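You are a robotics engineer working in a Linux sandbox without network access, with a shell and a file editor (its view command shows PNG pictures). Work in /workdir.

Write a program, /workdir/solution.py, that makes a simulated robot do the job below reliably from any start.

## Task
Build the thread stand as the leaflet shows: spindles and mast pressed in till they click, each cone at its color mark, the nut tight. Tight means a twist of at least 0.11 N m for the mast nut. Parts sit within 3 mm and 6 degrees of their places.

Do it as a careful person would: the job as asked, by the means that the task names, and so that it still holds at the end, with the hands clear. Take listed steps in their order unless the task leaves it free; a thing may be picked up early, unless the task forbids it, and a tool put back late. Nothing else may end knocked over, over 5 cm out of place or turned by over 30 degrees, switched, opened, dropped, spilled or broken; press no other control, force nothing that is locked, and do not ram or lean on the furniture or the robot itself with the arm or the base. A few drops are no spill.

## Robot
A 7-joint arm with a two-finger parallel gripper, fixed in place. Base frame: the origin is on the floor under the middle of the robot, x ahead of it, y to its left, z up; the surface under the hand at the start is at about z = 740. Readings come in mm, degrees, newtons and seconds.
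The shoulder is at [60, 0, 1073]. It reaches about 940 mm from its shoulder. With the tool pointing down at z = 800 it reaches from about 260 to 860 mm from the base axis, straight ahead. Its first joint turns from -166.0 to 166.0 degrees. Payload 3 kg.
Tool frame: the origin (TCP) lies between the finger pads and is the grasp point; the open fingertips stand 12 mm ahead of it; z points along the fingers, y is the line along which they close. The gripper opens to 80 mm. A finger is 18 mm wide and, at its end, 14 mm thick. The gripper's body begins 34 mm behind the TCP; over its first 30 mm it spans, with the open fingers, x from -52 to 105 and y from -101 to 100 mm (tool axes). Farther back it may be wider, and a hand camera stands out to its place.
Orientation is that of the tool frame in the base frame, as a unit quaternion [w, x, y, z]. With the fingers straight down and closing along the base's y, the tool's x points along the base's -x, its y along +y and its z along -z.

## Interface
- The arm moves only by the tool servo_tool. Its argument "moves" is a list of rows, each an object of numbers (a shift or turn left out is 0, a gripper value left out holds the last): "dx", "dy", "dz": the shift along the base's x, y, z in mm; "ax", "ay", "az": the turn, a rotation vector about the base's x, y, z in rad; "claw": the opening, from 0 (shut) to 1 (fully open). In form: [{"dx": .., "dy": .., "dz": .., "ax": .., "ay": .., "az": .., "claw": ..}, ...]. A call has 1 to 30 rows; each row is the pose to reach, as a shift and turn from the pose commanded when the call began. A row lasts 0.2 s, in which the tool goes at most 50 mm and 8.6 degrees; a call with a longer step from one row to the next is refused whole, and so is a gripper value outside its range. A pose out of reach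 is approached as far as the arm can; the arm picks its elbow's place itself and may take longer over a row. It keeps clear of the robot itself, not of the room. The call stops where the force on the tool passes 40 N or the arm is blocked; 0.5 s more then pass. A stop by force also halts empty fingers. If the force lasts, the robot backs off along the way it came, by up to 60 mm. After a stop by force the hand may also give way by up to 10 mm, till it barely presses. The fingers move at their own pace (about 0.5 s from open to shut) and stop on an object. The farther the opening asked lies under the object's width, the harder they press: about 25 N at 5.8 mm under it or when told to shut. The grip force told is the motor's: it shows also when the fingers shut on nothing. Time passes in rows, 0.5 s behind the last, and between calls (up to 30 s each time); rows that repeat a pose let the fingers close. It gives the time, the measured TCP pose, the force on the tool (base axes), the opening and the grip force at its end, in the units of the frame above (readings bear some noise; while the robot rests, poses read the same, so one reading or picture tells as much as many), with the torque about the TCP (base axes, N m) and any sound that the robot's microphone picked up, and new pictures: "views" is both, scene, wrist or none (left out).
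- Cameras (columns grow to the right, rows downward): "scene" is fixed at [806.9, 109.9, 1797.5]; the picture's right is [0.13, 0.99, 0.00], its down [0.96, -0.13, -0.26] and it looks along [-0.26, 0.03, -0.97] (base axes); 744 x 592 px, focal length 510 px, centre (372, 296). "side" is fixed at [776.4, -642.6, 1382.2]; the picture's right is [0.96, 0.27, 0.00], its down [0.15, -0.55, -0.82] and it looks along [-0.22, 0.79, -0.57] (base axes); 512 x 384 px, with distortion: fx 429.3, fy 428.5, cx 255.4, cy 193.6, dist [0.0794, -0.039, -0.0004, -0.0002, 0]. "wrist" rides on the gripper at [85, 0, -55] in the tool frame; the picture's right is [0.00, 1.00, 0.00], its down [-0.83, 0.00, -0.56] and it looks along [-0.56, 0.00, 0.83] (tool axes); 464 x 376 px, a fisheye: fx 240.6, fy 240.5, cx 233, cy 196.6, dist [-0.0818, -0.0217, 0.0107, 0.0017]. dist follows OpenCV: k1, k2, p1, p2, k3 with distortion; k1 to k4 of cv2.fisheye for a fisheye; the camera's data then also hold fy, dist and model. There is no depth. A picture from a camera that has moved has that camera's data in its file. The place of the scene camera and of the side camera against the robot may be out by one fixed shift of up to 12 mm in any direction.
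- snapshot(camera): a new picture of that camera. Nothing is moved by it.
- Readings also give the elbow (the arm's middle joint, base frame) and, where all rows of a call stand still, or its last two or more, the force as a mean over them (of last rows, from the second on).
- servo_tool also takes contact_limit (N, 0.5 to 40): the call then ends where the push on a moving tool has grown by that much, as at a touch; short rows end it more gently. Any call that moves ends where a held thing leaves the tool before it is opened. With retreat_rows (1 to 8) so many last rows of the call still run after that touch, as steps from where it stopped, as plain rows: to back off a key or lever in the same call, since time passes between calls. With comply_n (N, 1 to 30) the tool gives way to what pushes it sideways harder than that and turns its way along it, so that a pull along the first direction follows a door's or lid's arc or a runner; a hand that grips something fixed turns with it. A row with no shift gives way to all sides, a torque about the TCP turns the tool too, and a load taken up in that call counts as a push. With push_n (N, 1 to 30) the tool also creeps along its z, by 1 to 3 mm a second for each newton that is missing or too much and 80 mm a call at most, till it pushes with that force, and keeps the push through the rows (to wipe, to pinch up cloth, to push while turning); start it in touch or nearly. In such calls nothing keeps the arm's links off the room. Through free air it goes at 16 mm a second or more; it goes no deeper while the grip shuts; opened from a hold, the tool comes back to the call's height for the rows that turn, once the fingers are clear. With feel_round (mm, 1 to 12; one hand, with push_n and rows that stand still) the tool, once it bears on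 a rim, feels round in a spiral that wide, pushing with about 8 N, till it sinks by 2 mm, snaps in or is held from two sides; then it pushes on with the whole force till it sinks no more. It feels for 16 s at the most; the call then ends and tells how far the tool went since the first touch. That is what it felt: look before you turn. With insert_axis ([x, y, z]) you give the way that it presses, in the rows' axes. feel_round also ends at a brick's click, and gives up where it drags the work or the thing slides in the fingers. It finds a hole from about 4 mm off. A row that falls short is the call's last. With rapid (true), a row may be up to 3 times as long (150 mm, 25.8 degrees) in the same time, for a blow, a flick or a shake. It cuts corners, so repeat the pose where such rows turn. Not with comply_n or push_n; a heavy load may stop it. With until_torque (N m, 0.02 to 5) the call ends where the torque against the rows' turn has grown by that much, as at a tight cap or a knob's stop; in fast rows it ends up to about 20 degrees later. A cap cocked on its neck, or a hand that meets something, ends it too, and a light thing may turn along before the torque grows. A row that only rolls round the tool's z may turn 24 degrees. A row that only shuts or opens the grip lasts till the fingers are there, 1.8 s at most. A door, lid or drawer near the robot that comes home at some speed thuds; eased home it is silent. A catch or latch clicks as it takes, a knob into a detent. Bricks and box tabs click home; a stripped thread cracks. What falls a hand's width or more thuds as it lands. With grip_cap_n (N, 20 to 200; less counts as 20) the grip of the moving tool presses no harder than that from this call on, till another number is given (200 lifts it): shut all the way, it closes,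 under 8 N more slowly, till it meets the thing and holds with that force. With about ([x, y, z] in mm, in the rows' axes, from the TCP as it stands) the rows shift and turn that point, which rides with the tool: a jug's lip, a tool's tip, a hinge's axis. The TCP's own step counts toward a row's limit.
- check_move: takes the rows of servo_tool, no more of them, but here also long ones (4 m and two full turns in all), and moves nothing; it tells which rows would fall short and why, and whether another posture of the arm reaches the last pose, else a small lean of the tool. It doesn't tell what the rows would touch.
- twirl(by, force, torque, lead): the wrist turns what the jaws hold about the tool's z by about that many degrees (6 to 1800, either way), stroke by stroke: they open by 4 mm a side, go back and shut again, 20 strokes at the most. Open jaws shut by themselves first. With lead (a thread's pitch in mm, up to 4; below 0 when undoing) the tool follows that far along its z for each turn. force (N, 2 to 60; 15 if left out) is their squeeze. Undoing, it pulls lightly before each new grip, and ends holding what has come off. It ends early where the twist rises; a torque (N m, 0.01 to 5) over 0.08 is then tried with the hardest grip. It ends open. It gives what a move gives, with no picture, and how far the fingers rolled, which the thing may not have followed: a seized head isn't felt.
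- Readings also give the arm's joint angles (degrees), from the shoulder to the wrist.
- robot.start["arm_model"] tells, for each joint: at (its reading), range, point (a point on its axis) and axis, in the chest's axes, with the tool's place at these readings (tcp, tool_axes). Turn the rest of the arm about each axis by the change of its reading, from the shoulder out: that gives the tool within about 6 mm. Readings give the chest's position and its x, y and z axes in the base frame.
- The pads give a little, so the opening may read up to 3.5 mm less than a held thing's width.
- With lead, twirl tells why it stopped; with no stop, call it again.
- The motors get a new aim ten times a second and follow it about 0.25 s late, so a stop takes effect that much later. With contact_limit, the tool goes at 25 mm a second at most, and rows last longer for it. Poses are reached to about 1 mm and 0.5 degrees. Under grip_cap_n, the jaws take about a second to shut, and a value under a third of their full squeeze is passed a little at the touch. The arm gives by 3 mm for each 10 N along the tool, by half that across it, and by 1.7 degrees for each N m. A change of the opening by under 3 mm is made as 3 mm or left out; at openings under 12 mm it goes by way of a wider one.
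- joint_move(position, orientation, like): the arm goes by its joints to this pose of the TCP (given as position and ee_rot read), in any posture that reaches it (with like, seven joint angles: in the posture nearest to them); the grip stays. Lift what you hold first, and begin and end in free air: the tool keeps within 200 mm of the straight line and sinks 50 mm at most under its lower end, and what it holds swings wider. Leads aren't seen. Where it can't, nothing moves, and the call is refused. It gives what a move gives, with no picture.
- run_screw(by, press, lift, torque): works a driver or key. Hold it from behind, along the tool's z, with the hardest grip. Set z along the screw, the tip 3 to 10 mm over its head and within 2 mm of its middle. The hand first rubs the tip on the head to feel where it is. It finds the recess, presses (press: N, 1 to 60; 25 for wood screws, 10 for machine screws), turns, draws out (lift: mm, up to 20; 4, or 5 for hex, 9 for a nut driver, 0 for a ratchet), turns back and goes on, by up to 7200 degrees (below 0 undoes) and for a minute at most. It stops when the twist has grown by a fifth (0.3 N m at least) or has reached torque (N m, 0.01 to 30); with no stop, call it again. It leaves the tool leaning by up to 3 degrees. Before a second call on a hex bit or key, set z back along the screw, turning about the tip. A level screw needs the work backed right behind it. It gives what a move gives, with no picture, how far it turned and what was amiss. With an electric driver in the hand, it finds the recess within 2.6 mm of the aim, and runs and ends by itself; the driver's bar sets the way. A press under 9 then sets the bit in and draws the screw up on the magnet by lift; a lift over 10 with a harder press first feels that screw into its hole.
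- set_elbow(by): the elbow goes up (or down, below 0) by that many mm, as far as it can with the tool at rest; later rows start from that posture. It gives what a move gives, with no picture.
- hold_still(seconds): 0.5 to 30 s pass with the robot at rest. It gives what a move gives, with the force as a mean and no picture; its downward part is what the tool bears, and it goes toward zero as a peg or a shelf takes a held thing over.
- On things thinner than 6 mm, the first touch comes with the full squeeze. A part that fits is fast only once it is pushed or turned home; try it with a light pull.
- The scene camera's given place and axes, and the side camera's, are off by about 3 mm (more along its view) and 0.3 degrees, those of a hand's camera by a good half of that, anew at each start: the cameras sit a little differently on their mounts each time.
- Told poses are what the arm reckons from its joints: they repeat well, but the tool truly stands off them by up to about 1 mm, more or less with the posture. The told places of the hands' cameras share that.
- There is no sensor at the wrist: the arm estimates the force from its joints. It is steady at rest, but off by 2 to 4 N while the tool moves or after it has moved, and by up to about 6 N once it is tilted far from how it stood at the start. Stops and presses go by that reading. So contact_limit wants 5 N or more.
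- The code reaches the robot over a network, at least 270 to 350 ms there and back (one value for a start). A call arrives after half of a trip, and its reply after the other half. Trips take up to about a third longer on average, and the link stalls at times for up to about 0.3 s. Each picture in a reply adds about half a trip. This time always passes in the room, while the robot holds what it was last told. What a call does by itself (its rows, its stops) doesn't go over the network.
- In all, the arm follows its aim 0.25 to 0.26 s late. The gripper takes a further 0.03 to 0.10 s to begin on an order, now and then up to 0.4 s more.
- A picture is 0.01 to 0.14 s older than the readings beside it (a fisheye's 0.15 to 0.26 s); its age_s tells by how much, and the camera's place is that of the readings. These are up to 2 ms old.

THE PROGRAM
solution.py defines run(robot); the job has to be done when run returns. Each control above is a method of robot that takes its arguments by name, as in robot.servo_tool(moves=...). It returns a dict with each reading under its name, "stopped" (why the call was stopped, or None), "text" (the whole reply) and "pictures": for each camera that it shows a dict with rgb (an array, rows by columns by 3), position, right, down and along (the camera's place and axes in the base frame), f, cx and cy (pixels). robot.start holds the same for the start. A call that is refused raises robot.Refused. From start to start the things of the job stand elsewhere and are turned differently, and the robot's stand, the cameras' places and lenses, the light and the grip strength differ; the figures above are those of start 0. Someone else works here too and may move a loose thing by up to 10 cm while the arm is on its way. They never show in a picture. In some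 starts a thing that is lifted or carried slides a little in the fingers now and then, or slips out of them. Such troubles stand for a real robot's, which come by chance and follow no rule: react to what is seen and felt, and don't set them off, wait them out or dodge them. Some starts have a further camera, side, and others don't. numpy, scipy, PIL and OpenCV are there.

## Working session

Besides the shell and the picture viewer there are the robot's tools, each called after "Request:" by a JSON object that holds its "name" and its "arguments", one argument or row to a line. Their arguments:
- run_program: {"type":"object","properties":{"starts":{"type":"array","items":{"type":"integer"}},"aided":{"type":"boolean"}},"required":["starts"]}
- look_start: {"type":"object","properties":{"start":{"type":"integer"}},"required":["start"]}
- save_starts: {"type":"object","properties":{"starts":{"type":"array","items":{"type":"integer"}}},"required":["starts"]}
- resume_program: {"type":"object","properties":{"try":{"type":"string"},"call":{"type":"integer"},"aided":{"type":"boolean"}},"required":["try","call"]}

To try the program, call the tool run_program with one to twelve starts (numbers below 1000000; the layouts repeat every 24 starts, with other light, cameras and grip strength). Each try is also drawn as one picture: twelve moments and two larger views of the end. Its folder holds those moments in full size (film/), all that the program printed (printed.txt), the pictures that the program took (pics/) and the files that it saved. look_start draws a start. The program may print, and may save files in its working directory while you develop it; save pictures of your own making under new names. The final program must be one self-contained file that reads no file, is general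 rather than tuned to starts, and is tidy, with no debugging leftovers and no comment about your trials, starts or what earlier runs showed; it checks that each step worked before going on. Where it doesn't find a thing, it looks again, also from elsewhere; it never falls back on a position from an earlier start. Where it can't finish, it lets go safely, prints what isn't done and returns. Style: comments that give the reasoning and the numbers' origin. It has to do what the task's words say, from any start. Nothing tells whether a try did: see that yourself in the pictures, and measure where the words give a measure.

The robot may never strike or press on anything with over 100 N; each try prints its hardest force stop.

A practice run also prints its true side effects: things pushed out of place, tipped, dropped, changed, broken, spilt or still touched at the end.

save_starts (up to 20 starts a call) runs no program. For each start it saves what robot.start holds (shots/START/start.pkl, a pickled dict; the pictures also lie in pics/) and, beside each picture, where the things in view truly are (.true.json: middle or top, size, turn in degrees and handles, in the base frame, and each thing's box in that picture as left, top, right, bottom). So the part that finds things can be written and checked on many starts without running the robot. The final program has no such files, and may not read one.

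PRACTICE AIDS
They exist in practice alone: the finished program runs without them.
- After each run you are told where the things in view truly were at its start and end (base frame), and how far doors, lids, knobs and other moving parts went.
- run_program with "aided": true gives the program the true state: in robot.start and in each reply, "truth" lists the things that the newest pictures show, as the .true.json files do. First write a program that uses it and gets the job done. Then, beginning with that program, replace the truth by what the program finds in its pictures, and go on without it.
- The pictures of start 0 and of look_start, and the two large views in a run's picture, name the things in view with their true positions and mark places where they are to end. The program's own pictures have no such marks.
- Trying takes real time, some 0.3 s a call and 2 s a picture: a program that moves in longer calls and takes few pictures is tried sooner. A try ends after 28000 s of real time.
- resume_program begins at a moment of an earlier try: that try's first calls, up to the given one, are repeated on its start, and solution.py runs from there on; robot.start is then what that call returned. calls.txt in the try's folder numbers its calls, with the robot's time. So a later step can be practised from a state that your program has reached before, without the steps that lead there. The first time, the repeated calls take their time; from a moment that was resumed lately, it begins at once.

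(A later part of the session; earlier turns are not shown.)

```bash
cd /workdir && cat src/a_base.py src/e_arm.py
```

```text
"""Builds the thread stand of the leaflet.

Order of work (the leaflet's): spindles, foam pads, cone holders, lower mast, cones, upper
mast, guide bar, nut.

Lengths are mm and angles degrees. Once the stand's base has been found, everything is
reckoned in the kit's frame: x along the row of spindle holes, y from that row toward the
leaflet, z up with the table at TABLE. The kit's dimensions were measured in close views of
the hand camera; where the kit stands and where its parts lie is found anew in every run.
"""
import heapq
from contextlib import suppress
from copy import copy
from functools import cached_property, lru_cache
from itertools import islice, permutations, product

import cv2
import numpy as np
from scipy.ndimage import grey_closing
from scipy.optimize import least_squares
from scipy.spatial import ConvexHull
from scipy.spatial.transform import Rotation

EX, EY, UP = np.eye(3)

TABLE, BOARD, BASE = 740.0, 749.0, 771.0           # heights of the three top faces
TABLE_AREA = (-555, 555, -340, 330)                # x from, x to, y from, y to
BOARD_AREA = (-410, 410, -285, 35)
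BASE_AREA = (-152, 152, -163, -63)
LEAFLET_AREA = (-225, 225, 28, 330)
RACK_AREA, RACK = (-402, -168, -25, 5), 767.0      # the block that the rods come in
SPINDLE_HOLES = np.array([[x, -127.0, BASE] for x in (-112.5, -37.5, 37.5, 112.5)])
MAST_HOLE = np.array([0.0, -81.0, BASE])
BASE_HOLES = np.vstack([SPINDLE_HOLES, MAST_HOLE])
HOLE_DEPTH = 16.0
RACK_HOLES = np.array([[x, -10.0, RACK] for x in range(-385, -184, 40)])


class Failed(Exception):
    """A step did not work; the message says what was seen or felt."""


class Hopeless(Failed):
    """Trying the step again would not help."""


# ---------------------------------------------------------------------------- geometry

def unit(v):
    return v / (np.linalg.norm(v, axis=-1, keepdims=True) + 1e-12)


def length(v):
    return float(np.linalg.norm(v))


def turn(vector):
    """Matrix of a rotation vector given in degrees."""
    return Rotation.from_rotvec(vector, degrees=True).as_matrix()


def turn_between(start, end):
    """Rotation vector, in degrees, that takes one orientation to another."""
    return Rotation.from_matrix(end @ start.T).as_rotvec(degrees=True)


def angle_between(a, b):
    return float(np.degrees(np.arctan2(length(np.cross(a, b)), a @ b)))


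def swing(a, b):
    """Rotation vector of the least turn from direction a to direction b."""
    axis = np.cross(a, b)
    if length(axis) < 1e-9:
        axis = np.cross(a, EX + 0.1 * EY)
    return unit(axis) * angle_between(a, b)


def compass(heading):
    return np.array([np.cos(np.radians(heading)), np.sin(np.radians(heading)), 0.0])


def tilted(tilt, heading):
    """The direction that leans from straight up by tilt toward heading."""
    return np.cos(np.radians(tilt)) * UP + np.sin(np.radians(tilt)) * compass(heading)


def bearing(v):
    return float(np.degrees(np.arctan2(v[1], v[0])))


def wrap(angle, middle=0.0):
    return (angle - middle + 180) % 360 - 180 + middle


def hand_down(heading, tilt=0.0):
    """Tool axes with the fingers down and the hand camera facing along heading.

    A tilt above 0 makes the fingers point toward the heading, too.
    """
    ahead = compass(heading)
    across = np.cross(UP, ahead)
    return turn(-tilt * across) @ np.column_stack([-ahead, across, -UP])


def heading_and_lean(axes):
    """Splits tool axes into a heading and the lean (a rotation vector) away from plumb."""
    lean = swing(-UP, axes[:, 2])
    return bearing(-(turn(-lean) @ axes[:, 0])), lean


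def way_up(pose):
    """The steepest way along the fingers' faces, in which they leave a part without a push."""
    return unit(UP - pose.axes[2, 1] * pose.axes[:, 1])


def inside(area, points, margin=0.0):
    x, y = points[..., 0], points[..., 1]
    return ((x > area[0] - margin) & (x < area[1] + margin)
            & (y > area[2] - margin) & (y < area[3] + margin))


class Pose:
    """A frame: its origin, and its axes as the columns of a matrix."""

    def __init__(self, origin, axes):
        self.origin, self.axes = np.array(origin, float), np.array(axes, float)

    def __matmul__(self, other):
        return Pose(self.out(other.origin), self.axes @ other.axes)

    def inverse(self):
        return Pose(-self.origin @ self.axes, self.axes.T)

    def out(self, points):
        """From this frame to the one that it is given in."""
        return points @ self.axes.T + self.origin

    def into(self, points):
        return (points - self.origin) @ self.axes

    def shifted(self, by):
        return Pose(self.origin + by, self.axes)

    def at_height(self, z):
        return self.shifted((z - self.origin[2]) * UP)


IDENTITY = Pose(np.zeros(3), np.eye(3))


# ---------------------------------------------------------------------------- the arm

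class Joints:
    """The arm's model: which poses it reaches with the elbow up, and where its links then are."""

    MARGINS = np.array([6, 6, 6, 2, 8, 6, 8])       # kept from the joints' limits

    def __init__(self, start):
        model = start["arm_model"]
        chest = Pose(start["chest position"], np.array(start["chest axes"], float).T)
        self.at = np.radians(model["at"])
        self.low, self.high = np.radians(np.array(model["range"], float).T
                                         + [self.MARGINS, -self.MARGINS])
        self.points = chest.out(np.array(model["point"], float))
        self.axes = unit(np.array(model["axis"], float) @ chest.axes.T)
        tool_axes = Rotation.from_matrix(np.array(model["tool_axes"], float).T).as_matrix()
        self.tool = chest @ Pose(model["tcp"], tool_axes)
        self.shoulder = self.points[1]

    def forward(self, q):
        """For rows of joint angles: the joints' points and axes, the TCP and the tool's axes."""
        axes, shift = np.tile(np.eye(3), (len(q), 1, 1)), np.zeros((len(q), 3))
        joint_points, joint_axes = [], []
        for point, axis, angle in zip(self.points, self.axes, (q - self.at).T):
            joint_points.append(axes @ point + shift)
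            joint_axes.append(axes @ axis)
            axes = axes @ Rotation.from_rotvec(angle[:, None] * axis).as_matrix()
            shift = joint_points[-1] - axes @ point
        return (np.stack(joint_points, 1), np.stack(joint_axes, 1),
                axes @ self.tool.origin + shift, axes @ self.tool.axes)

    def solve(self, poses):
        """For poses in the base frame: whether each is reached, and with which joint angles."""
        goal, goal_axes = np.array([p.origin for p in poses]), np.array([p.axes for p in poses])
        first = np.array([bearing(p.origin - 200 * p.axes[:, 2] - self.shoulder) for p in poses])
        heading = np.array([heading_and_lean(p.axes)[0] for p in poses])
        q = np.tile([0.0, 10, 0, 110, 0, 60, 0], (len(poses), 1))
        q[:, 0], q[:, 6] = first, wrap(first - heading, -45)
        q = np.radians(q)
        free = np.array([1, 1, 0, 1, 1, 1, 1])      # the third joint at 0 keeps the elbow up
        for _ in range(30):
            points, axes, tcp, tool_axes = self.forward(q)
            miss = np.c_[(goal - tcp) / 300, Rotation.from_matrix(
                goal_axes @ tool_axes.transpose(0, 2, 1)).as_rotvec()]
            rates = np.concatenate([np.cross(axes, tcp[:, None] - points) / 300, axes], 2)
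            rates = rates * free[:, None]
            step = rates @ np.linalg.solve(rates.transpose(0, 2, 1) @ rates + 0.002 * np.eye(6),
                                           miss[..., None])
            q = np.clip(q + np.clip(step[..., 0], -0.35, 0.35), self.low, self.high)
        # An elbow bent by less than 35 degrees is nearly stretched and holds the tool badly.
        return (abs(miss).max(axis=1) < 0.004) & (q[:, 3] > np.radians(35)), q


class Slipped(Failed):
    """The held thing has left the fingers."""


class Arm:
    """The robot's calls in the kit's frame, with the commanded pose kept track of."""

    FAST, CAREFUL, SLOW = 45.0, 20.0, 4.0       # mm a row

    def __init__(self, robot):
        self.robot = robot
        self.joints = Joints(robot.start)
        self.kit, self.mount, self.white = IDENTITY, np.zeros(6), np.ones(3)
        self.note(robot.start)
        self.aim = self.pose

    def set_frame(self, kit):
        change = kit.inverse() @ self.kit
        self.kit, self.pose, self.aim = kit, change @ self.pose, change @ self.aim

    @property
    def shoulder(self):
        return self.kit.into(self.joints.shoulder)

    def note(self, reply):
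        self.reply = reply
        told = Rotation.from_quat(np.roll(reply["ee_rot"], -1)).as_matrix()
        self.pose = self.kit.inverse() @ Pose(reply["position"], told)
        self.opening, self.squeeze = reply["opening"], reply["finger_force"]
        self.angles = np.array(reply["joint angles"], float)
        return reply

    def reaches(self, poses):
        """Whether each pose is reached, and where the wrist and the elbow then are."""
        reached, angles = self.joints.solve([self.kit @ p for p in poses])
        points = self.kit.into(self.joints.forward(angles)[0])
        return reached, points[:, 4], points[:, 3]

    @property
    def wound_up(self):
        """Whether the wrist has come near or through its straight position (joint 6 at 0).

        There joints 5 and 7 swing far round, and rows may not get them back.
        """
        return abs(self.angles[4]) > 70 or self.angles[5] < 15

    def joint_path(self, goal):
        """The tool's poses as the joints go evenly to their plain posture at the goal."""
        angles = np.linspace(np.radians(self.angles), self.joints.solve([self.kit @ goal])[1][0], 20)
        return [self.kit.inverse() @ Pose(*pose) for pose in zip(*self.joints.forward(angles)[2:])]

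    def go_by_joints(self, goal):
        told = self.kit @ goal
        self.note(self.robot.joint_move(
            position=told.origin.tolist(),
            orientation=np.roll(Rotation.from_matrix(told.axes).as_quat(), 1).tolist(),
            like=np.degrees(self.joints.solve([told])[1][0]).tolist()))
        self.aim = self.pose

    def look(self, camera="wrist"):
        picture = self.robot.snapshot(camera=camera)["pictures"][camera]
        if camera != "wrist":
            return View(picture, self.kit)
        view = View(picture, self.kit, self.mount, self.white)
        fingers, body, _ = hand_blocks(self.opening, self.pose)
        view.hand, view.tool = fingers + body[:3], self.pose
        return view

    def rows(self, path):
        return [dict(zip(("dx", "dy", "dz", "ax", "ay", "az"), map(float, np.r_[
            self.kit.axes @ (pose.origin - self.aim.origin),
            self.kit.axes @ np.radians(turn_between(self.aim.axes, pose.axes))])))
            for pose in path]

    def could_follow(self, path):
        """Asks the robot, which knows its own body and present posture."""
        some = [path[i] for i in np.unique(np.linspace(0, len(path) - 1, 16).round().astype(int))]
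        try:
            return "fall short" not in self.robot.check_move(moves=self.rows(some))["text"]
        except self.robot.Refused:
            return False

    def follow(self, path, opening=None, **options):
        """Runs the poses as rows. Gives why it stopped, or None."""
        for first in range(0, len(path), 30):
            part = path[first:first + 30]
            rows = self.rows(part)
            if opening is not None:
                rows[0]["claw"] = float(np.clip(opening / 80, 0, 1))
            reply = self.note(self.robot.servo_tool(moves=rows, **options))
            stopped = reply["stopped"] or ("out of reach" if "out of reach" in reply["text"] else None)
            self.aim = self.pose if stopped else part[-1]
            if stopped:
                return stopped
        return None

    def move(self, path, opening=None):
        """A move through free air, which has to arrive."""
        stopped = self.follow(path + path[-1:], opening)
        if stopped and "left the tool" in stopped:
            raise Slipped("it slipped out of the fingers")
        if stopped:
            raise Failed("the arm was stopped: " + stopped)
        # Poses are reached to about 1 mm and 0.5 degrees. More than that is left over from
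        # a push, which has moved the commanded pose.
        if self.misses(path[-1]) > 1.3:
            self.aim = self.pose
            self.follow(line(self.aim, path[-1], self.CAREFUL) + path[-1:])
            if self.misses(path[-1]) > 4:
                self.aim = self.pose
                raise Failed("the arm fell short of its pose")

    def misses(self, goal):
        return max(length(self.pose.origin - goal.origin),
                   1.5 * length(turn_between(self.pose.axes, goal.axes)))

    def above(self, goal):
        return self.pose.origin[2] - goal.origin[2]

    def go(self, goal, speed=CAREFUL, opening=None):
        self.move(line(self.aim, goal, speed), opening)

    def feel(self, goal, limit, speed=SLOW):
        """Goes straight toward the goal till the push grows by limit (N). True at a touch."""
        start = self.aim
        way = unit(goal.origin - start.origin)
        # A stop comes 0.25 s late, so the last 6 mm, where a touch is likeliest, go slowly.
        near = between(goal, start, min(1.0, 6 / (length(goal.origin - start.origin) + 1e-9)))
        stopped = self.follow(line(start, near, speed) + line(near, goal, min(speed, 2.0)),
                              contact_limit=limit)
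        if stopped and "left the tool" in stopped:
            raise Slipped("it slipped out of the fingers")
        if stopped:     # the command stays on the row's line
            self.aim = start.shifted(way * (way @ (self.pose.origin - start.origin)))
        return bool(stopped)

    def lower(self, goal, limit, enough, speed=SLOW):
        """Feels its way down till it is within enough of the goal. False if something bears it up.

        A mere brush stops the arm, too, so it goes on for as long as it gains.
        """
        gained = np.inf
        while self.above(goal) > enough and gained > 1.5:
            before = self.above(goal)
            self.feel(goal, limit, speed)
            gained = before - self.above(goal)
        return self.above(goal) <= enough

    def feel_round(self, push):
        """Seeks the hole in a spiral, as far round as the robot can find it, and pushes down."""
        self.follow([self.aim] * 3, push_n=push, feel_round=4, insert_axis=[0, 0, -1])
        self.aim = self.pose

    def grip(self, opening):
        return self.follow([self.aim] * 2, opening)

    @property
    def clicked(self):
        """Whether a catch was heard to take during the last call."""
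        return any(sound in row for row in self.reply["text"].splitlines()
                   if row.startswith("heard") for sound in ("snap", "click"))


def paced(pose_at, speed, pieces=12):
    """Rows along a path (a pose for each share from 0 to 1), with a gentle start and end."""
    shares = np.linspace(0, 1, pieces + 1)
    poses = [pose_at(s) for s in shares]
    turn_rate = min(8.0, 1.0 + speed / 5)       # degrees a row; 8.6 are allowed
    effort = np.cumsum([0] + [max(length(b.origin - a.origin) / speed, 1e-6,
                                  length(turn_between(a.axes, b.axes)) / turn_rate)
                              for a, b in zip(poses, poses[1:])])
    steps = np.ones(int(np.ceil(effort[-1])))
    if len(steps) > 1 and speed > Arm.CAREFUL / 2:
        steps = np.r_[0.5, steps[1:], 0.5]
    efforts = steps.cumsum() / steps.sum() * effort[-1]
    return [pose_at(share) for share in np.interp(efforts, effort, shares)]


def between(start, goal, share):
    return Pose(start.origin + share * (goal.origin - start.origin),
                turn(share * turn_between(start.axes, goal.axes)) @ start.axes)


def line(start, goal, speed):
    return paced(lambda share: between(start, goal, share), speed, 1)


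def chain(poses, speed):
    """Rows through poses that lie close together."""
    def pose_at(share):
        i = min(int(share * pieces), pieces - 1)
        return between(poses[i], poses[i + 1], share * pieces - i)

    pieces = len(poses) - 1
    return paced(pose_at, speed, pieces)


def posture(pose, shoulder):
    """How the hand is turned and leans, seen along the arm."""
    side = bearing(pose.origin - shoulder)
    heading, lean = heading_and_lean(pose.axes)
    # The last joint lets the hand face from 119 degrees right to 209 left of the arm.
    return np.r_[wrap(heading - side, 45), turn(-side * UP) @ lean]


def pose_in(posture, place, shoulder):
    side = turn(UP * bearing(place - shoulder))
    return Pose(place, side @ turn(posture[1:]) @ hand_down(posture[0]))


def arc(start, goal, shoulder, speed):
    """Rows that swing round the shoulder, turning the hand the way that its last joint can."""
    def polar(pose, near):
        offset = pose.origin - shoulder
        return np.r_[wrap(bearing(offset), near), length(offset[:2]), offset[2],
                     posture(pose, shoulder)]

    def pose_at(share):
        now = a + share * (b - a)
        return pose_in(now[3:], shoulder + now[1] * compass(now[0]) + now[2] * UP, shoulder)

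    a = polar(start, 0)
    b = polar(goal, a[0])
    return paced(pose_at, speed)
```

```bash
cd /workdir && cat src/g_eyes.py
```

```text
# ---------------------------------------------------------------------------- finding things

class Lost(Failed):
    """A part is not where it was thought to be."""

    def __init__(self, why, part):
        super().__init__(why)
        self.part = part


def around(part, reach):
    """The area of the table within reach of a part."""
    low, high = (np.repeat(Eyes.WHOLE_TABLE[i::2], 2) for i in (0, 1))
    return np.clip(np.repeat(part.middle[:2], 2) + reach * np.array([-1, 1, -1, 1]), low, high)


class Eyes:
    """Finds the kit and its parts, and keeps the picture of the table up to date."""

    # Points that the hand camera looks at to cover the board and the table round it.
    SURVEY = ((330, -40), (330, -220), (110, -260), (-110, -260), (-330, -230), (-330, -10))
    GROUND = (-540, 540, -365, 130)
    # A part that fell may also be behind the base, or have rolled far.
    GAP = ((-110, -20), (110, -20))
    RIM = ((-480, -200), (-400, 170), (400, 170), (480, -200))
    WHOLE_TABLE = (-555, 555, -365, 330)

    def __init__(self, space):
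        self.space, self.arm = space, space.arm
        self.earlier = []       # pictures from before anything was moved
        self.mirages = []       # what looked like a part, but wasn't one to the fingers

    def find_kit(self, scene):
        """Sets the kit's frame: roughly from the scene camera, then from the base's holes."""
        arm = self.arm
        for aside in (50, -100, None):
            kit, quality = kit_in_scene(View(scene))
            if quality > 0.4:
                arm.set_frame(kit)
                if self.calibrate_on_base():
                    return
            if aside is not None:
                # The arm may have hidden the board: swing it away, high up, and look again.
                side = bearing(arm.aim.origin - arm.shoulder) + aside
                arm.go(arm.aim.at_height(1120), Arm.FAST)
                goal = Pose(arm.shoulder + 420 * compass(side), hand_down(side)).at_height(1120)
                arm.move(arc(arm.aim, goal, arm.shoulder, Arm.FAST))
                scene = arm.look("scene").picture
        raise Failed("the stand's base is not to be seen")

    def calibrate_on_base(self):
        """Looks at the base's five holes from several sides. False if they aren't there."""
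        arm, sightings = self.arm, []
        middle = BASE_HOLES.mean(axis=0)
        for distance, heading, slant in ((270, 90, 15), (190, 160, 20), (170, 90, 35),
                                         (170, 90, 5), (190, 20, 20), (200, -60, 15)):
            view = self.space.view_of(middle, distance, heading, slant)
            found = dark_holes(view, (-190, 190, -190, -30), BASE, 8.5)
            pairs = match_holes(found, BASE_HOLES, 5.0)
            if len(pairs) >= (4 if sightings else 5):
                sightings.append((view.picture, [i for i, _ in pairs],
                                  view.project(np.array([point for _, point in pairs]))))
                kit, arm.mount, error = calibrate(sightings, arm.kit)
                arm.set_frame(kit)
            elif not sightings and distance < 200:
                return False
        return len(sightings) >= 3 and error < 1.0

    def read_marks(self):
        """The colours of the marks on the base's front, in the order of the spindle holes."""
        top = np.array([[x, y, BASE] for x in range(-130, 131, 20) for y in (-145, -105)], float)
        patch = np.array([[x, 0, z] for x in (-6, -3, 0, 3, 6) for z in (-12.5, -11, -9.5)])
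        for heading, slant in ((90, 45), (70, 55), (110, 35)):
            view = self.space.view_of(np.array([0, BASE_AREA[2], 760.0]), 200, heading, slant)
            # The base's top is white, which gives the camera's colour cast.
            view.white = self.arm.white = np.median(view.colours(view.project(top)), axis=0)
            share = {(colour, i): view.has_colour(colour, patch + [x, BASE_AREA[2], BASE]).mean()
                     for colour in CONES for i, x in enumerate(SPINDLE_HOLES[:, 0])}
            order = max(permutations(CONES), key=lambda o: sum(share[c, i] for i, c in enumerate(o)))
            if sum(share[colour, i] > 0.4 for i, colour in enumerate(order)) >= 3:
                return order
        raise Failed("the colour marks can't be read")

    def find_rods(self):
        """Looks along the rack for the spindles and masts."""
        views = [self.space.view_of(np.array([x, -10, 820.0]), 170, heading, 30)
                 for x, heading in ((-345, 90), (-225, 70))]
        for mouth in RACK_HOLES:
            rod, score = max((rod_in_hole(views, kind, mouth, self.space.fixed)
                              for kind in (SPINDLE, LOWER_MAST, UPPER_MAST)), key=lambda t: t[1])
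            if score > ROD_SEEN:
                self.space.loose.append(rod)

    def take_stock(self):
        """Finds the loose parts. The pictures are kept, to tell later what is new in a place."""
        self.find_rods()
        behind_base = self.space.view_of(np.array([0, 0, 769.0]), 170, 90, 15)
        self.space.loose += self.new_parts([behind_base], (-200, 200, -100, 40), BAR)
        views = self.survey(self.SURVEY, 90)
        for kind, count in {**dict.fromkeys(CONES.values(), 1), PAD: 4, NUT: 1, HOLDER: 4}.items():
            self.space.loose += self.new_parts(views, self.GROUND, kind, count)
        self.earlier += [behind_base, *views]

    def survey(self, places, heading):
        views = []
        for x, y in places:
            with suppress(NoView):      # a far corner may be out of reach
                views.append(self.space.view_of(np.array([x, y, 760.0]), 260, heading, 12))
        return views

    def new_parts(self, views, area, kind, count=1, mistaken=()):
        """Up to so many parts of a kind that the views show and that aren't known yet."""
        known = self.space.floors[2:] + self.space.covers()
        if kind is BAR:
            return find_bar(views, area, known)
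        known += [*self.mirages, *mistaken]
        if not kind.rod:
            return find_round_parts(views, kind, area, known, count)
        # A rod that slips over a hole drops back into it.
        sockets = [part.point(part.kind.height) for part in self.space.built if part.kind is LOWER_MAST]
        tried = [rod_in_hole(views, kind, mouth, known) for mouth in (*RACK_HOLES, *BASE_HOLES, *sockets)
                 if clearance(mouth[None] + 10 * UP, known, 3) > 2]
        rod, score = max(tried, key=lambda pair: pair[1])
        return [rod] if score > ROD_SEEN else find_fallen_rod(views, kind, area, known, self.earlier)

    def review(self, views, area):
        """Finds the loose parts again that a falling one has knocked aside."""
        space = self.space
        for part in [p for p in space.loose if inside(area, p.middle) and not p.kind.rod]:
            near, covers = nearest_views(views, part.middle), space.covers(part)
            if near and slide(near, part, 4, covers)[1] < ROD_SEEN:
                found = ([] if part.kind is BAR else
                         find_round_parts(views, part.kind, around(part, 90), covers, 1))
                # Unless it is plainly seen somewhere else, it may only be hidden.
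                if found and likeness(nearest_views(views, found[0].middle), found[0], covers)[0] > SURE:
                    self.renew(part, found[0])

    def sweeps(self, lost):
        """Yields pictures and their area: round a lost part's last place, then of the whole table."""
        if lost is not None:
            views = []
            for heading, slant in ((90, 5), (45, 28), (135, 28)):
                with suppress(NoView):
                    views.append(self.space.view_of(np.r_[lost.middle[:2], 765], 220, heading, slant))
            yield views, around(lost, 190)
        yield self.survey(self.SURVEY + self.GAP, 90), self.WHOLE_TABLE
        yield self.survey(self.SURVEY + self.GAP + self.RIM, 30), self.WHOLE_TABLE

    def search(self, kind, lost=None):
        """Looks for one more part of a kind and adds it to the loose ones. False if there is none."""
        for views, area in self.sweeps(lost):
            self.follow_board(views)
            mistaken = []
            while views and len(mistaken) < 4:
                found = self.new_parts(views, area, kind, 1, mistaken)
                if not found:
                    break
                if self.is_real(found[0]):
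                    self.review(views, area)
                    return True
                mistaken += found
        return False

    def follow_board(self, views):
        """Moves the kit's frame along with the board if that has been dragged."""
        space = self.space
        motion = dragged(views, Board(Board.PLACE), space.covers())
        if motion is not None:
            self.arm.set_frame(self.arm.kit @ motion)
            off_board = [part for part in space.loose if not inside(BOARD_AREA, part.middle)]
            hands = [block for view in views for block in view.hand]
            for thing in [space.leaflet, *off_board, *views, *hands]:
                thing.pose = motion.inverse() @ thing.pose
            space.move_stand(Base(Base.PLACE).pose @ space.base.pose.inverse())

    def follow_base(self, view, part):
        """Moves the seats along with the base, which feeling for a hole can drag.

        The part is the one in work, which hides some of it.
        """
        motion = dragged([view], self.space.base, [*self.space.covers(), part])
        if motion is not None:
            self.space.move_stand(motion)

    def is_real(self, part):
        """Takes a close look at what seems to be a part, and keeps it if it is one."""
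        self.space.loose.append(part)
        try:
            part, views = self.look_at(part, 90)
        except (Lost, NoView):
            self.space.loose = [other for other in self.space.loose if other is not part]
            return False
        if part.kind.rod and part.tilt > 35:
            self.renew(part, right_way_round(views, part, self.space.covers(part)))
        return True

    def forget(self, part, why="it isn't where it was last seen"):
        self.space.loose.remove(part)
        raise Lost(why, part)

    def renew(self, part, seen):
        self.space.loose[self.space.loose.index(part)] = seen
        return seen

    def look_at(self, part, heading):
        """Looks down on a part from close by. Gives the part as it is now, and the views."""
        kind, lying = part.kind, part.tilt > 35
        if kind.rod and lying:      # from both sides, which gives its height and shows its ends
            ways = [(120, bearing(part.axis) + side, 22) for side in (90, -90)]
        else:       # what is tall shows only its top from straight above
            slant = 5 if lying or kind.height < 60 else 20 if kind.rod else 30
            ways = [(170 if kind is BAR else 130, heading, slant)]
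        target = part.middle if lying else part.point(kind.grip)
        views = [self.space.view_of(target, *way) for way in ways]
        seen, score = follow_up(views, part, self.space.covers(part))
        if kind.rod and lying:      # its outline is faint, but it has to stand out from the floor
            there = score > 0.8 * ROD_SEEN and colour_share(views, seen) > 0.55
        else:
            there = score > (ROD_SEEN if kind.rod else SEEN)
        if not there:
            self.forget(part)
        return self.renew(part, seen), views

    def look_again(self, part, views):
        """Checks from where the hand is that the part is still there, and fits it to all views."""
        view, covers = self.arm.look(), self.space.covers(part)
        # The first picture has told its direction better than its distance.
        sight = unit(part.middle - views[0].pose.origin)
        seen = slide([*views, view], part, 9, covers, (sight,))[0]
        if slide([view], seen, 5, covers)[1] < ROD_SEEN * (0.7 if part.kind.rod else 1):
            self.forget(part)
        return self.renew(part, settle([*views, view], seen, covers)[0])

    def check_load(self):
        """Measures how the held part sits in the fingers. Gives the view, and the part in it."""
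        view = self.arm.look()
        seen = hold_in(view, self.space.load.moved(view.tool), self.space.covers())
        self.space.load = seen.moved(view.tool.inverse())
        return view, seen

    def at_seat(self, seat, just_left):
        """The part as it is seen on its rod, whether down or stuck, or None.

        Where the hand has just left it, the first look is from there.
        """
        covers, seen = self.space.covers(), None
        for way in [None] * just_left + [(170, 90, 45), (170, 45, 35)]:
            view = self.arm.look() if way is None else self.space.view_of(seat.part.middle, *way)
            self.follow_base(view, seat.part)
            if seat.kind is BAR and way is not None:        # it may have turned about the stud
                turned = max((Bar(seat.part.middle, heading) for heading in np.arange(-90, 90, 1.5)),
                             key=lambda bar: likeness([view], bar, covers)[0])
                turned, score = settle([view], turned, covers)
                if score > SEEN:
                    return turned
            down, score = slide([view], seat.part, 4, covers, ways=(UP,))
            stuck, stuck_score = slide([view], seat.part.shifted(seat.entry / 2 * UP),
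                                       seat.entry / 2 + 2, covers, ways=(UP,))
            if stuck_score > max(SEEN, score + 0.1):
                seen = stuck
            elif score > ROD_SEEN and colour_share([view], down) > 0.3:
                return down
        return seen
```

```bash
cd /workdir && cat r20.py lg.py ed.py dev_wrap.py mkres.py sl.sh
```

```text
from lg import *
import pickle
def views(what,kind=None):
    for r,n,w,l,d in pickle.load(open('/tmp/r20.pkl','rb')):
        if w!=what or (kind and kind not in l): continue
        v=View(d['picture']); v.pose=Pose(*d['pose']); v.white=d['white']; v.tool=Pose(*d['tool']); v.opening=d['opening']
        f,b,_=hand_blocks(v.opening,v.tool); v.hand=f+b[:3]; v.part=d['part'] and thing(d['part']); v.things=[thing(t) for t in d['things']]; v.run=r; v.n=n; v.line=l
        if v.part and v.part.kind is PAD: v.part=squared(v.part.moved(v.tool.inverse()),v.opening).moved(v.tool)
        yield v
"""Views of a dev run: lg.load(run) -> {call number: View with .part, .things}."""
from rd import *
exec(src())
from mont import mont
np.set_printoptions(precision=1,suppress=True,linewidth=200)
KINDS={k.name:k for k in (SPINDLE,LOWER_MAST,UPPER_MAST,PAD,HOLDER,NUT,BAR,*CONES.values())}
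def thing(t):
    p=Bar(t[1]) if t[0]=='guide bar' else Part(KINDS[t[0]],t[1]); p.pose=Pose(t[1],t[2]); return p
def load(run):
    L=read(run); out={}
    for i,(n,k,r) in enumerate(L):
        if n=='tag':
            r=decode(L[i-1][2]); kit=Pose(*k['kit']); v=View(r['pictures']['wrist'],kit,np.array(k['mount']),np.array(k['white']))
            v.tool=Pose(*k['tool']); f,b,_=hand_blocks(k['opening'],v.tool); v.hand=f+b[:3]; v.opening=k['opening']
            v.part=k['part'] and thing(k['part']); v.things=[thing(t) for t in k['things']]
            v.truth=[dict(t,at=kit.into(np.array(t['centre'],float))) for t in r.get('truth',[])]; out[k['n']]=v
    return out
def draw(v,parts,covers=(),scale=2,crop=None,gain=1.3,col=(0,255,0),text=''):
    im=cv2.convertScaleAbs(cv2.resize(v.rgb[...,::-1].astype(np.uint8),None,fx=scale,fy=scale,interpolation=cv2.INTER_CUBIC),alpha=gain)
    for p in parts:
        pts,_,bold,_=edges_in(v,p,covers)
        for q,b in zip((v.project(pts)+.5)*scale-.5,bold): cv2.circle(im,tuple(np.round(q).astype(int).tolist()),1,col if b else (255,0,255),-1)
    if crop:
        c=(v.project(parts[0].middle)*scale).astype(int); im=cv2.copyMakeBorder(im,crop,crop,crop,crop,0); c=np.clip(c,0,np.array(im.shape[1::-1])-2*crop-1); im=im[c[1]:c[1]+2*crop,c[0]:c[0]+2*crop].copy()
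    cv2.putText(im,str(text),(4,16),0,.55,(0,255,255),1)
    return im
if __name__=='__main__':
    import sys
    V=load(sys.argv[1]); sc=float(sys.argv[2]); ims=[]
    for n in map(int,sys.argv[3:]):
        v=V[max(k for k in V if k<=n)]; ims.append(draw(v,[v.part] if v.part else v.things,scale=sc,text=n))
    mont(ims,'v/a.png',min(len(ims),int(1900/(464*sc))),1)
def crop(v,pt,half,sc,parts=(),text='',gain=1.4):
    im=draw(v,parts,scale=sc,gain=gain); c=np.clip((v.project(np.array(pt,float))*sc).astype(int),0,np.array(im.shape[1::-1])-1)
    im=cv2.copyMakeBorder(im,half,half,half,half,0); im=im[c[1]:c[1]+2*half,c[0]:c[0]+2*half].copy(); cv2.putText(im,str(text),(4,16),0,.55,(0,255,255),1); return im
def sub(p,*pairs):
    s=open(p).read()
    for a,b in pairs:
        assert s.count(a)==1,(p,a,s.count(a))
        s=s.replace(a,b)
    open(p,'w').write(s)
def cut(p,a,b,new):
    s=open(p).read(); i=s.index(a); j=s.index(b,i) if b else len(s)
    open(p,'w').write(s[:i]+new+s[j:])


# ============================================================ development wrapper (not in the final file)
import pickle as _pk, time as _tm, traceback as _tb
np.set_printoptions(precision=1, suppress=True, linewidth=200)
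_R = None
def _log(*a):
    _R.txt.write(f'[{_R.n} t{_R.t:.0f}] ' + ' '.join(str(x) for x in a) + '\n'); _R.txt.flush()
class _Rec:
    def __init__(s, robot):
        global _R; _R = s
        s._r = robot; s.start = robot.start; s.Refused = robot.Refused; s.n = 0; s.t0 = _tm.time(); s.t = 0
        s.f = open('log.pkl', 'wb'); s.txt = open('log.txt', 'w'); s.truth = robot.start.get('truth', [])
        s.save('start', {}, robot.start)
    def save(s, name, kw, r):
        r = dict(r)
        if r.get('pictures'):
            r['pictures'] = {k: dict(v, rgb=cv2.imencode('.jpg', v['rgb'][..., ::-1], [cv2.IMWRITE_JPEG_QUALITY, 97])[1]) for k, v in r['pictures'].items()}
        _pk.dump((name, kw, r), s.f); s.f.flush()
    def __getattr__(s, name):
        def call(**kw):
            if hasattr(s, 'job'): _pk.dump(('state', _state(s.job), {}), s.f)
            try:
                r = getattr(s._r, name)(**kw)
            except s._r.Refused as e:
                s.save(name, kw, dict(refused=str(e))); _log('REFUSED', name, e); raise
            s.n += 1; s.t = r.get('time', s.t); s.truth = r.get('truth', s.truth)
            s.save(name, kw, r)
            extra = [l[:110] for l in r['text'].splitlines() if l.startswith(('heard', 'stopped', 'the tool went', 'fingers rolled')) or 'out of reach' in l]
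            opts = {k: v for k, v in kw.items() if k not in ('moves', 'camera', 'insert_axis')}
            if name != 'check_move' and (extra or opts):
                _log('   ', name, opts, 'z', round(r['position'][2], 1), 'F', np.array(r['force']), 'op', r['opening'], [e.split(';')[0].replace('the force on the tool changed by as much as was asked', 'touch') for e in extra])
            return r
        return call
def _d(p):
    return None if p is None else f'{p.kind.name} {p.middle} T{p.tilt:.1f}/{bearing(p.axis):.0f}' + (f' yaw {bearing(p.pose.axes[:,0]):.1f}' if p.kind is BAR else '')
def _plain(p): return (p.kind.name, p.pose.origin, p.pose.axes)
def _state(j):
    a, sp = j.arm, j.space
    return dict(n=_R.n, kit=(a.kit.origin, a.kit.axes), mount=a.mount, white=a.white, aim=(a.aim.origin, a.aim.axes), things=[_plain(t) for t in sp.loose], width=j.hands.width,
                load=sp.load and _plain(sp.load), nleft=len(j.left or ()), lost=j.lost and _plain(j.lost), squash=sp.load and sp.load.squash, has_lain=j.has_lain)
def _true(arm, p):
    key = {'foam pad': 'foam pad', 'cone holder': 'cone holder', 'spindle': 'spindle', 'guide bar': 'guide bar'}.get(p.kind.name, p.kind.name.replace(' cone', ' thread'))
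    c = [(arm.kit.into(np.array(t['centre'], float)) - p.middle, t['tilt']) for t in _R.truth if key in t['name']]
    c = [x for x in c if length(x[0]) < 25]
    return 'true-est %s T%s' % min(c, key=lambda x: length(x[0])) if c else ''
def _tag(name, eyes, part):
    a = eyes.arm
    _pk.dump(('tag', dict(name=name, n=_R.n, kit=(a.kit.origin, a.kit.axes), mount=a.mount, white=a.white, tool=(a.pose.origin, a.pose.axes), opening=a.opening,
                          part=part and _plain(part), things=[_plain(t) for t in eyes.space.loose + eyes.space.built]), {}), _R.f)
def _wrap(cls, name, after):
    old = getattr(cls, name)
    def new(self, *a, **k):
        pre = self.space.load if hasattr(self, 'space') else None
        try: r = old(self, *a, **k)
        except Failed as e:
            _log(name, 'FAILED', type(e).__name__, e, *[_d(x) for x in a if isinstance(x, Part)]); raise
        after(self, r, pre, *a); return r
    setattr(cls, name, new)
_look = Arm.look
def _look2(self, camera='wrist'):
    v = _look(self, camera); _R.view = v
    if hasattr(_R, 'job') and camera == 'wrist':
        sp = _R.job.space; _tag('look', _R.job.eyes, sp.load and sp.load.moved(self.pose))
    return v
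Arm.look = _look2
def _sc(self, p): return round(float(likeness([_R.view], p, self.space.covers(p))[0]), 2)
_wrap(Eyes, 'find_kit', lambda s, r, pre, *a: _log('kit', s.arm.kit.origin, round(bearing(s.arm.kit.axes[:, 0]), 1), s.arm.mount.round(2).tolist(), 'shoulder', s.arm.shoulder))
_wrap(Eyes, 'read_marks', lambda s, r, pre: _log('marks', r))
_wrap(Eyes, 'find_rods', lambda s, r, pre: _log('rods', [_d(p) for p in s.space.loose]))
_wrap(Eyes, 'new_parts', lambda s, r, pre, v, a, k, c=1, m=(): _log('noted', k.name, [_d(p).replace(k.name, '') + ' ' + _true(s.arm, p) * (c == 1) for p in r]))
_wrap(Eyes, 'look_at', lambda s, r, pre, p, h: _log('look_at', _d(r[0]), 'L', _sc(s, r[0]), 'was', p.middle - r[0].middle, _true(s.arm, r[0])))
_wrap(Eyes, 'look_again', lambda s, r, pre, p, v: _log('look_again', _d(r), 'L', _sc(s, r), 'was', p.middle - r.middle, _true(s.arm, r)))
def _cl(s, r, pre):
    n = s.space.load; h = n.moved(s.arm.pose)
    _log('check_load', n.kind.name, 'L', _sc(s, pre.moved(s.arm.pose)), '->', _sc(s, h), 'shift', n.point(n.kind.grip) - pre.point(n.kind.grip), 'foot', n.point(0) - pre.point(0), 'turn', turn_between(pre.pose.axes, n.pose.axes), _true(s.arm, h))
_wrap(Eyes, 'check_load', _cl)
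_dragged = dragged
def dragged(views, slab, covers):
    m = _dragged(views, slab, covers)
    if m is not None: _log('DRAGGED', slab.kind.name, m.out(slab.middle) - slab.middle, round(bearing(m.axes[:, 0]), 1))
    return m
_wrap(Space, 'unwind', lambda s, r, pre: _log('UNWIND', r, s.arm.angles))
_wrap(Eyes, 'at_seat', lambda s, r, pre, t: _log('at_seat', t.kind.name, r and round((r.middle - t.part.middle)[2], 1), 'L', _sc(s, t.part), _true(s.arm, t.part)))
def _hl(p): h, l = heading_and_lean(p.axes); return f'head {h:.0f} lean {length(l):.0f}'
_wrap(Hands, 'take', lambda s, r, pre, p, seat: _log('TOOK', p.kind.name, _hl(s.arm.pose), 'slant', round(slant_of(s.space.load, np.eye(3))), 'op', s.arm.opening, s.arm.squeeze, 'load', s.space.load.point(p.kind.grip)))
_wrap(Hands, 'bring', lambda s, r, pre, t, *a: _log('brought', t.kind.name, r and (_hl(r[0]), 'goal z', round(r[0].origin[2], 1), 'short', r[1], 'off', (s.arm.pose.origin - r[0].origin)[:2])))
_wrap(Hands, 'make_room', lambda s, r, pre, p: _log('MADE ROOM'))
_wrap(Hands, 'set_down', lambda s, r, pre: _log('SET DOWN', _d(s.space.loose[-1]), _hl(s.arm.pose)))
_wrap(Eyes, 'search', lambda s, r, *a: _log('SEARCH', r and _d(s.space.loose[-1])))
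_wrap(Job, 'fit', lambda s, r, pre, t, *a: _log('BUILT' if r else 'not built', t.kind.name, '\n'))
def run(robot):
    robot = _Rec(robot); robot.job = job = Job(robot)
    try: job.run()
    except Exception:
        _log(_tb.format_exc()); print(_tb.format_exc()[-700:])
    print('calls', robot.n, 'time', round(robot.t), 'real', round(_tm.time() - robot.t0))
"""mkres.py run call [nleft] -> tail_res.py: the state after that call, for resume_program (append own tail defining after(job))."""
import sys,pickle,base64
from rd import *
run,call=sys.argv[1],int(sys.argv[2]); L=read(run)
st={k:v for k,v in L[0][2].items() if k in('arm_model','chest position','chest axes')}
off=0
if L[0][0]=='start' and 'offset' in L[0][1]: off=L[0][1]['offset']
S=[k for n,k,r in L if n=='state' and k['n']==call]
if S: S=S[0]
else:
    S=dict([k for n,k,r in L if n=='tag' and k['n']<=call][-1],nleft=int(sys.argv[3]),load=None,last_place=None,aim=None,old=True)
def plain(x):
    if isinstance(x,np.ndarray): return x.tolist()
    if isinstance(x,dict): return {k:plain(v) for k,v in x.items()}
    if isinstance(x,(list,tuple)): return [plain(v) for v in x]
    if isinstance(x,np.generic): return x.item()
    return x
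open('tail_res.py','w').write(f'''
_S, _ST, _CALL = {plain(S)!r}, {plain(st)!r}, {call}
_K = {{k.name: k for k in (SPINDLE, LOWER_MAST, UPPER_MAST, PAD, HOLDER, NUT, BAR, *CONES.values())}}
def _thing(t):
    p = Bar(t[1]) if t[0] == 'guide bar' else Part(_K[t[0]], t[1]); p.pose = Pose(t[1], t[2]); return p
def after(job):
    job.prepare = lambda: None; job.run()
def run(robot):
    robot.start = dict(_ST, **robot.start)
    robot = _Rec(robot); robot.n = _CALL; job = Job(robot); a = job.arm
    a.set_frame(Pose(*_S['kit'])); a.mount, a.white = np.array(_S['mount']), np.array(_S['white'])
    if _S['aim']: a.aim = Pose(*_S['aim'])
    steps = seats_for(('yellow', 'green', 'red', 'blue')); done = len(steps) - _S['nleft']
    job.space.stand = [s.part for s in steps]
    job.left, job.space.built = steps[done:], [s.part for s in steps[:done]]
    if _S.get('old'): _S['things'] = [t for t in _S['things'] if not inside(BASE_AREA, np.array(t[1]))]
    job.space.loose = [_thing(t) for t in _S['things']]; job.space.load = _S['load'] and _thing(_S['load']); job.hands.width = _S.get('width', 0)
    job.lost = _S.get('lost') and _thing(_S['lost'])
    if job.space.load: job.space.load.squash = _S.get('squash') or 1.0
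    robot.job = job
    try: after(job)
    except Exception:
        _log(_tb.format_exc()); print(_tb.format_exc()[-700:])
    print('calls', robot.n, 'time', round(robot.t), 'real', round(_tm.time() - robot.t0))
''')
#!/bin/bash
# sl.sh run from-pattern nlines : compact log
grep -v "^ *$" runs/$1/log.txt | grep -v "stops so far.*\]$" | grep -v "bring FAILED\|fit FAILED\|take FAILED\|look_again [a-z]" | awk -v p="$2" '$0~p{f=1} f' | head -${3:-40} | sed -e 's/  */ /g; s/servo_tool //; s/contact_limit/lim/; s/true-est/te/; s/foam //g; s/cone holder/holder/g; s/\[ /[/g; s/ t[0-9]*\]/]/' | cut -c1-${4:-150}
```

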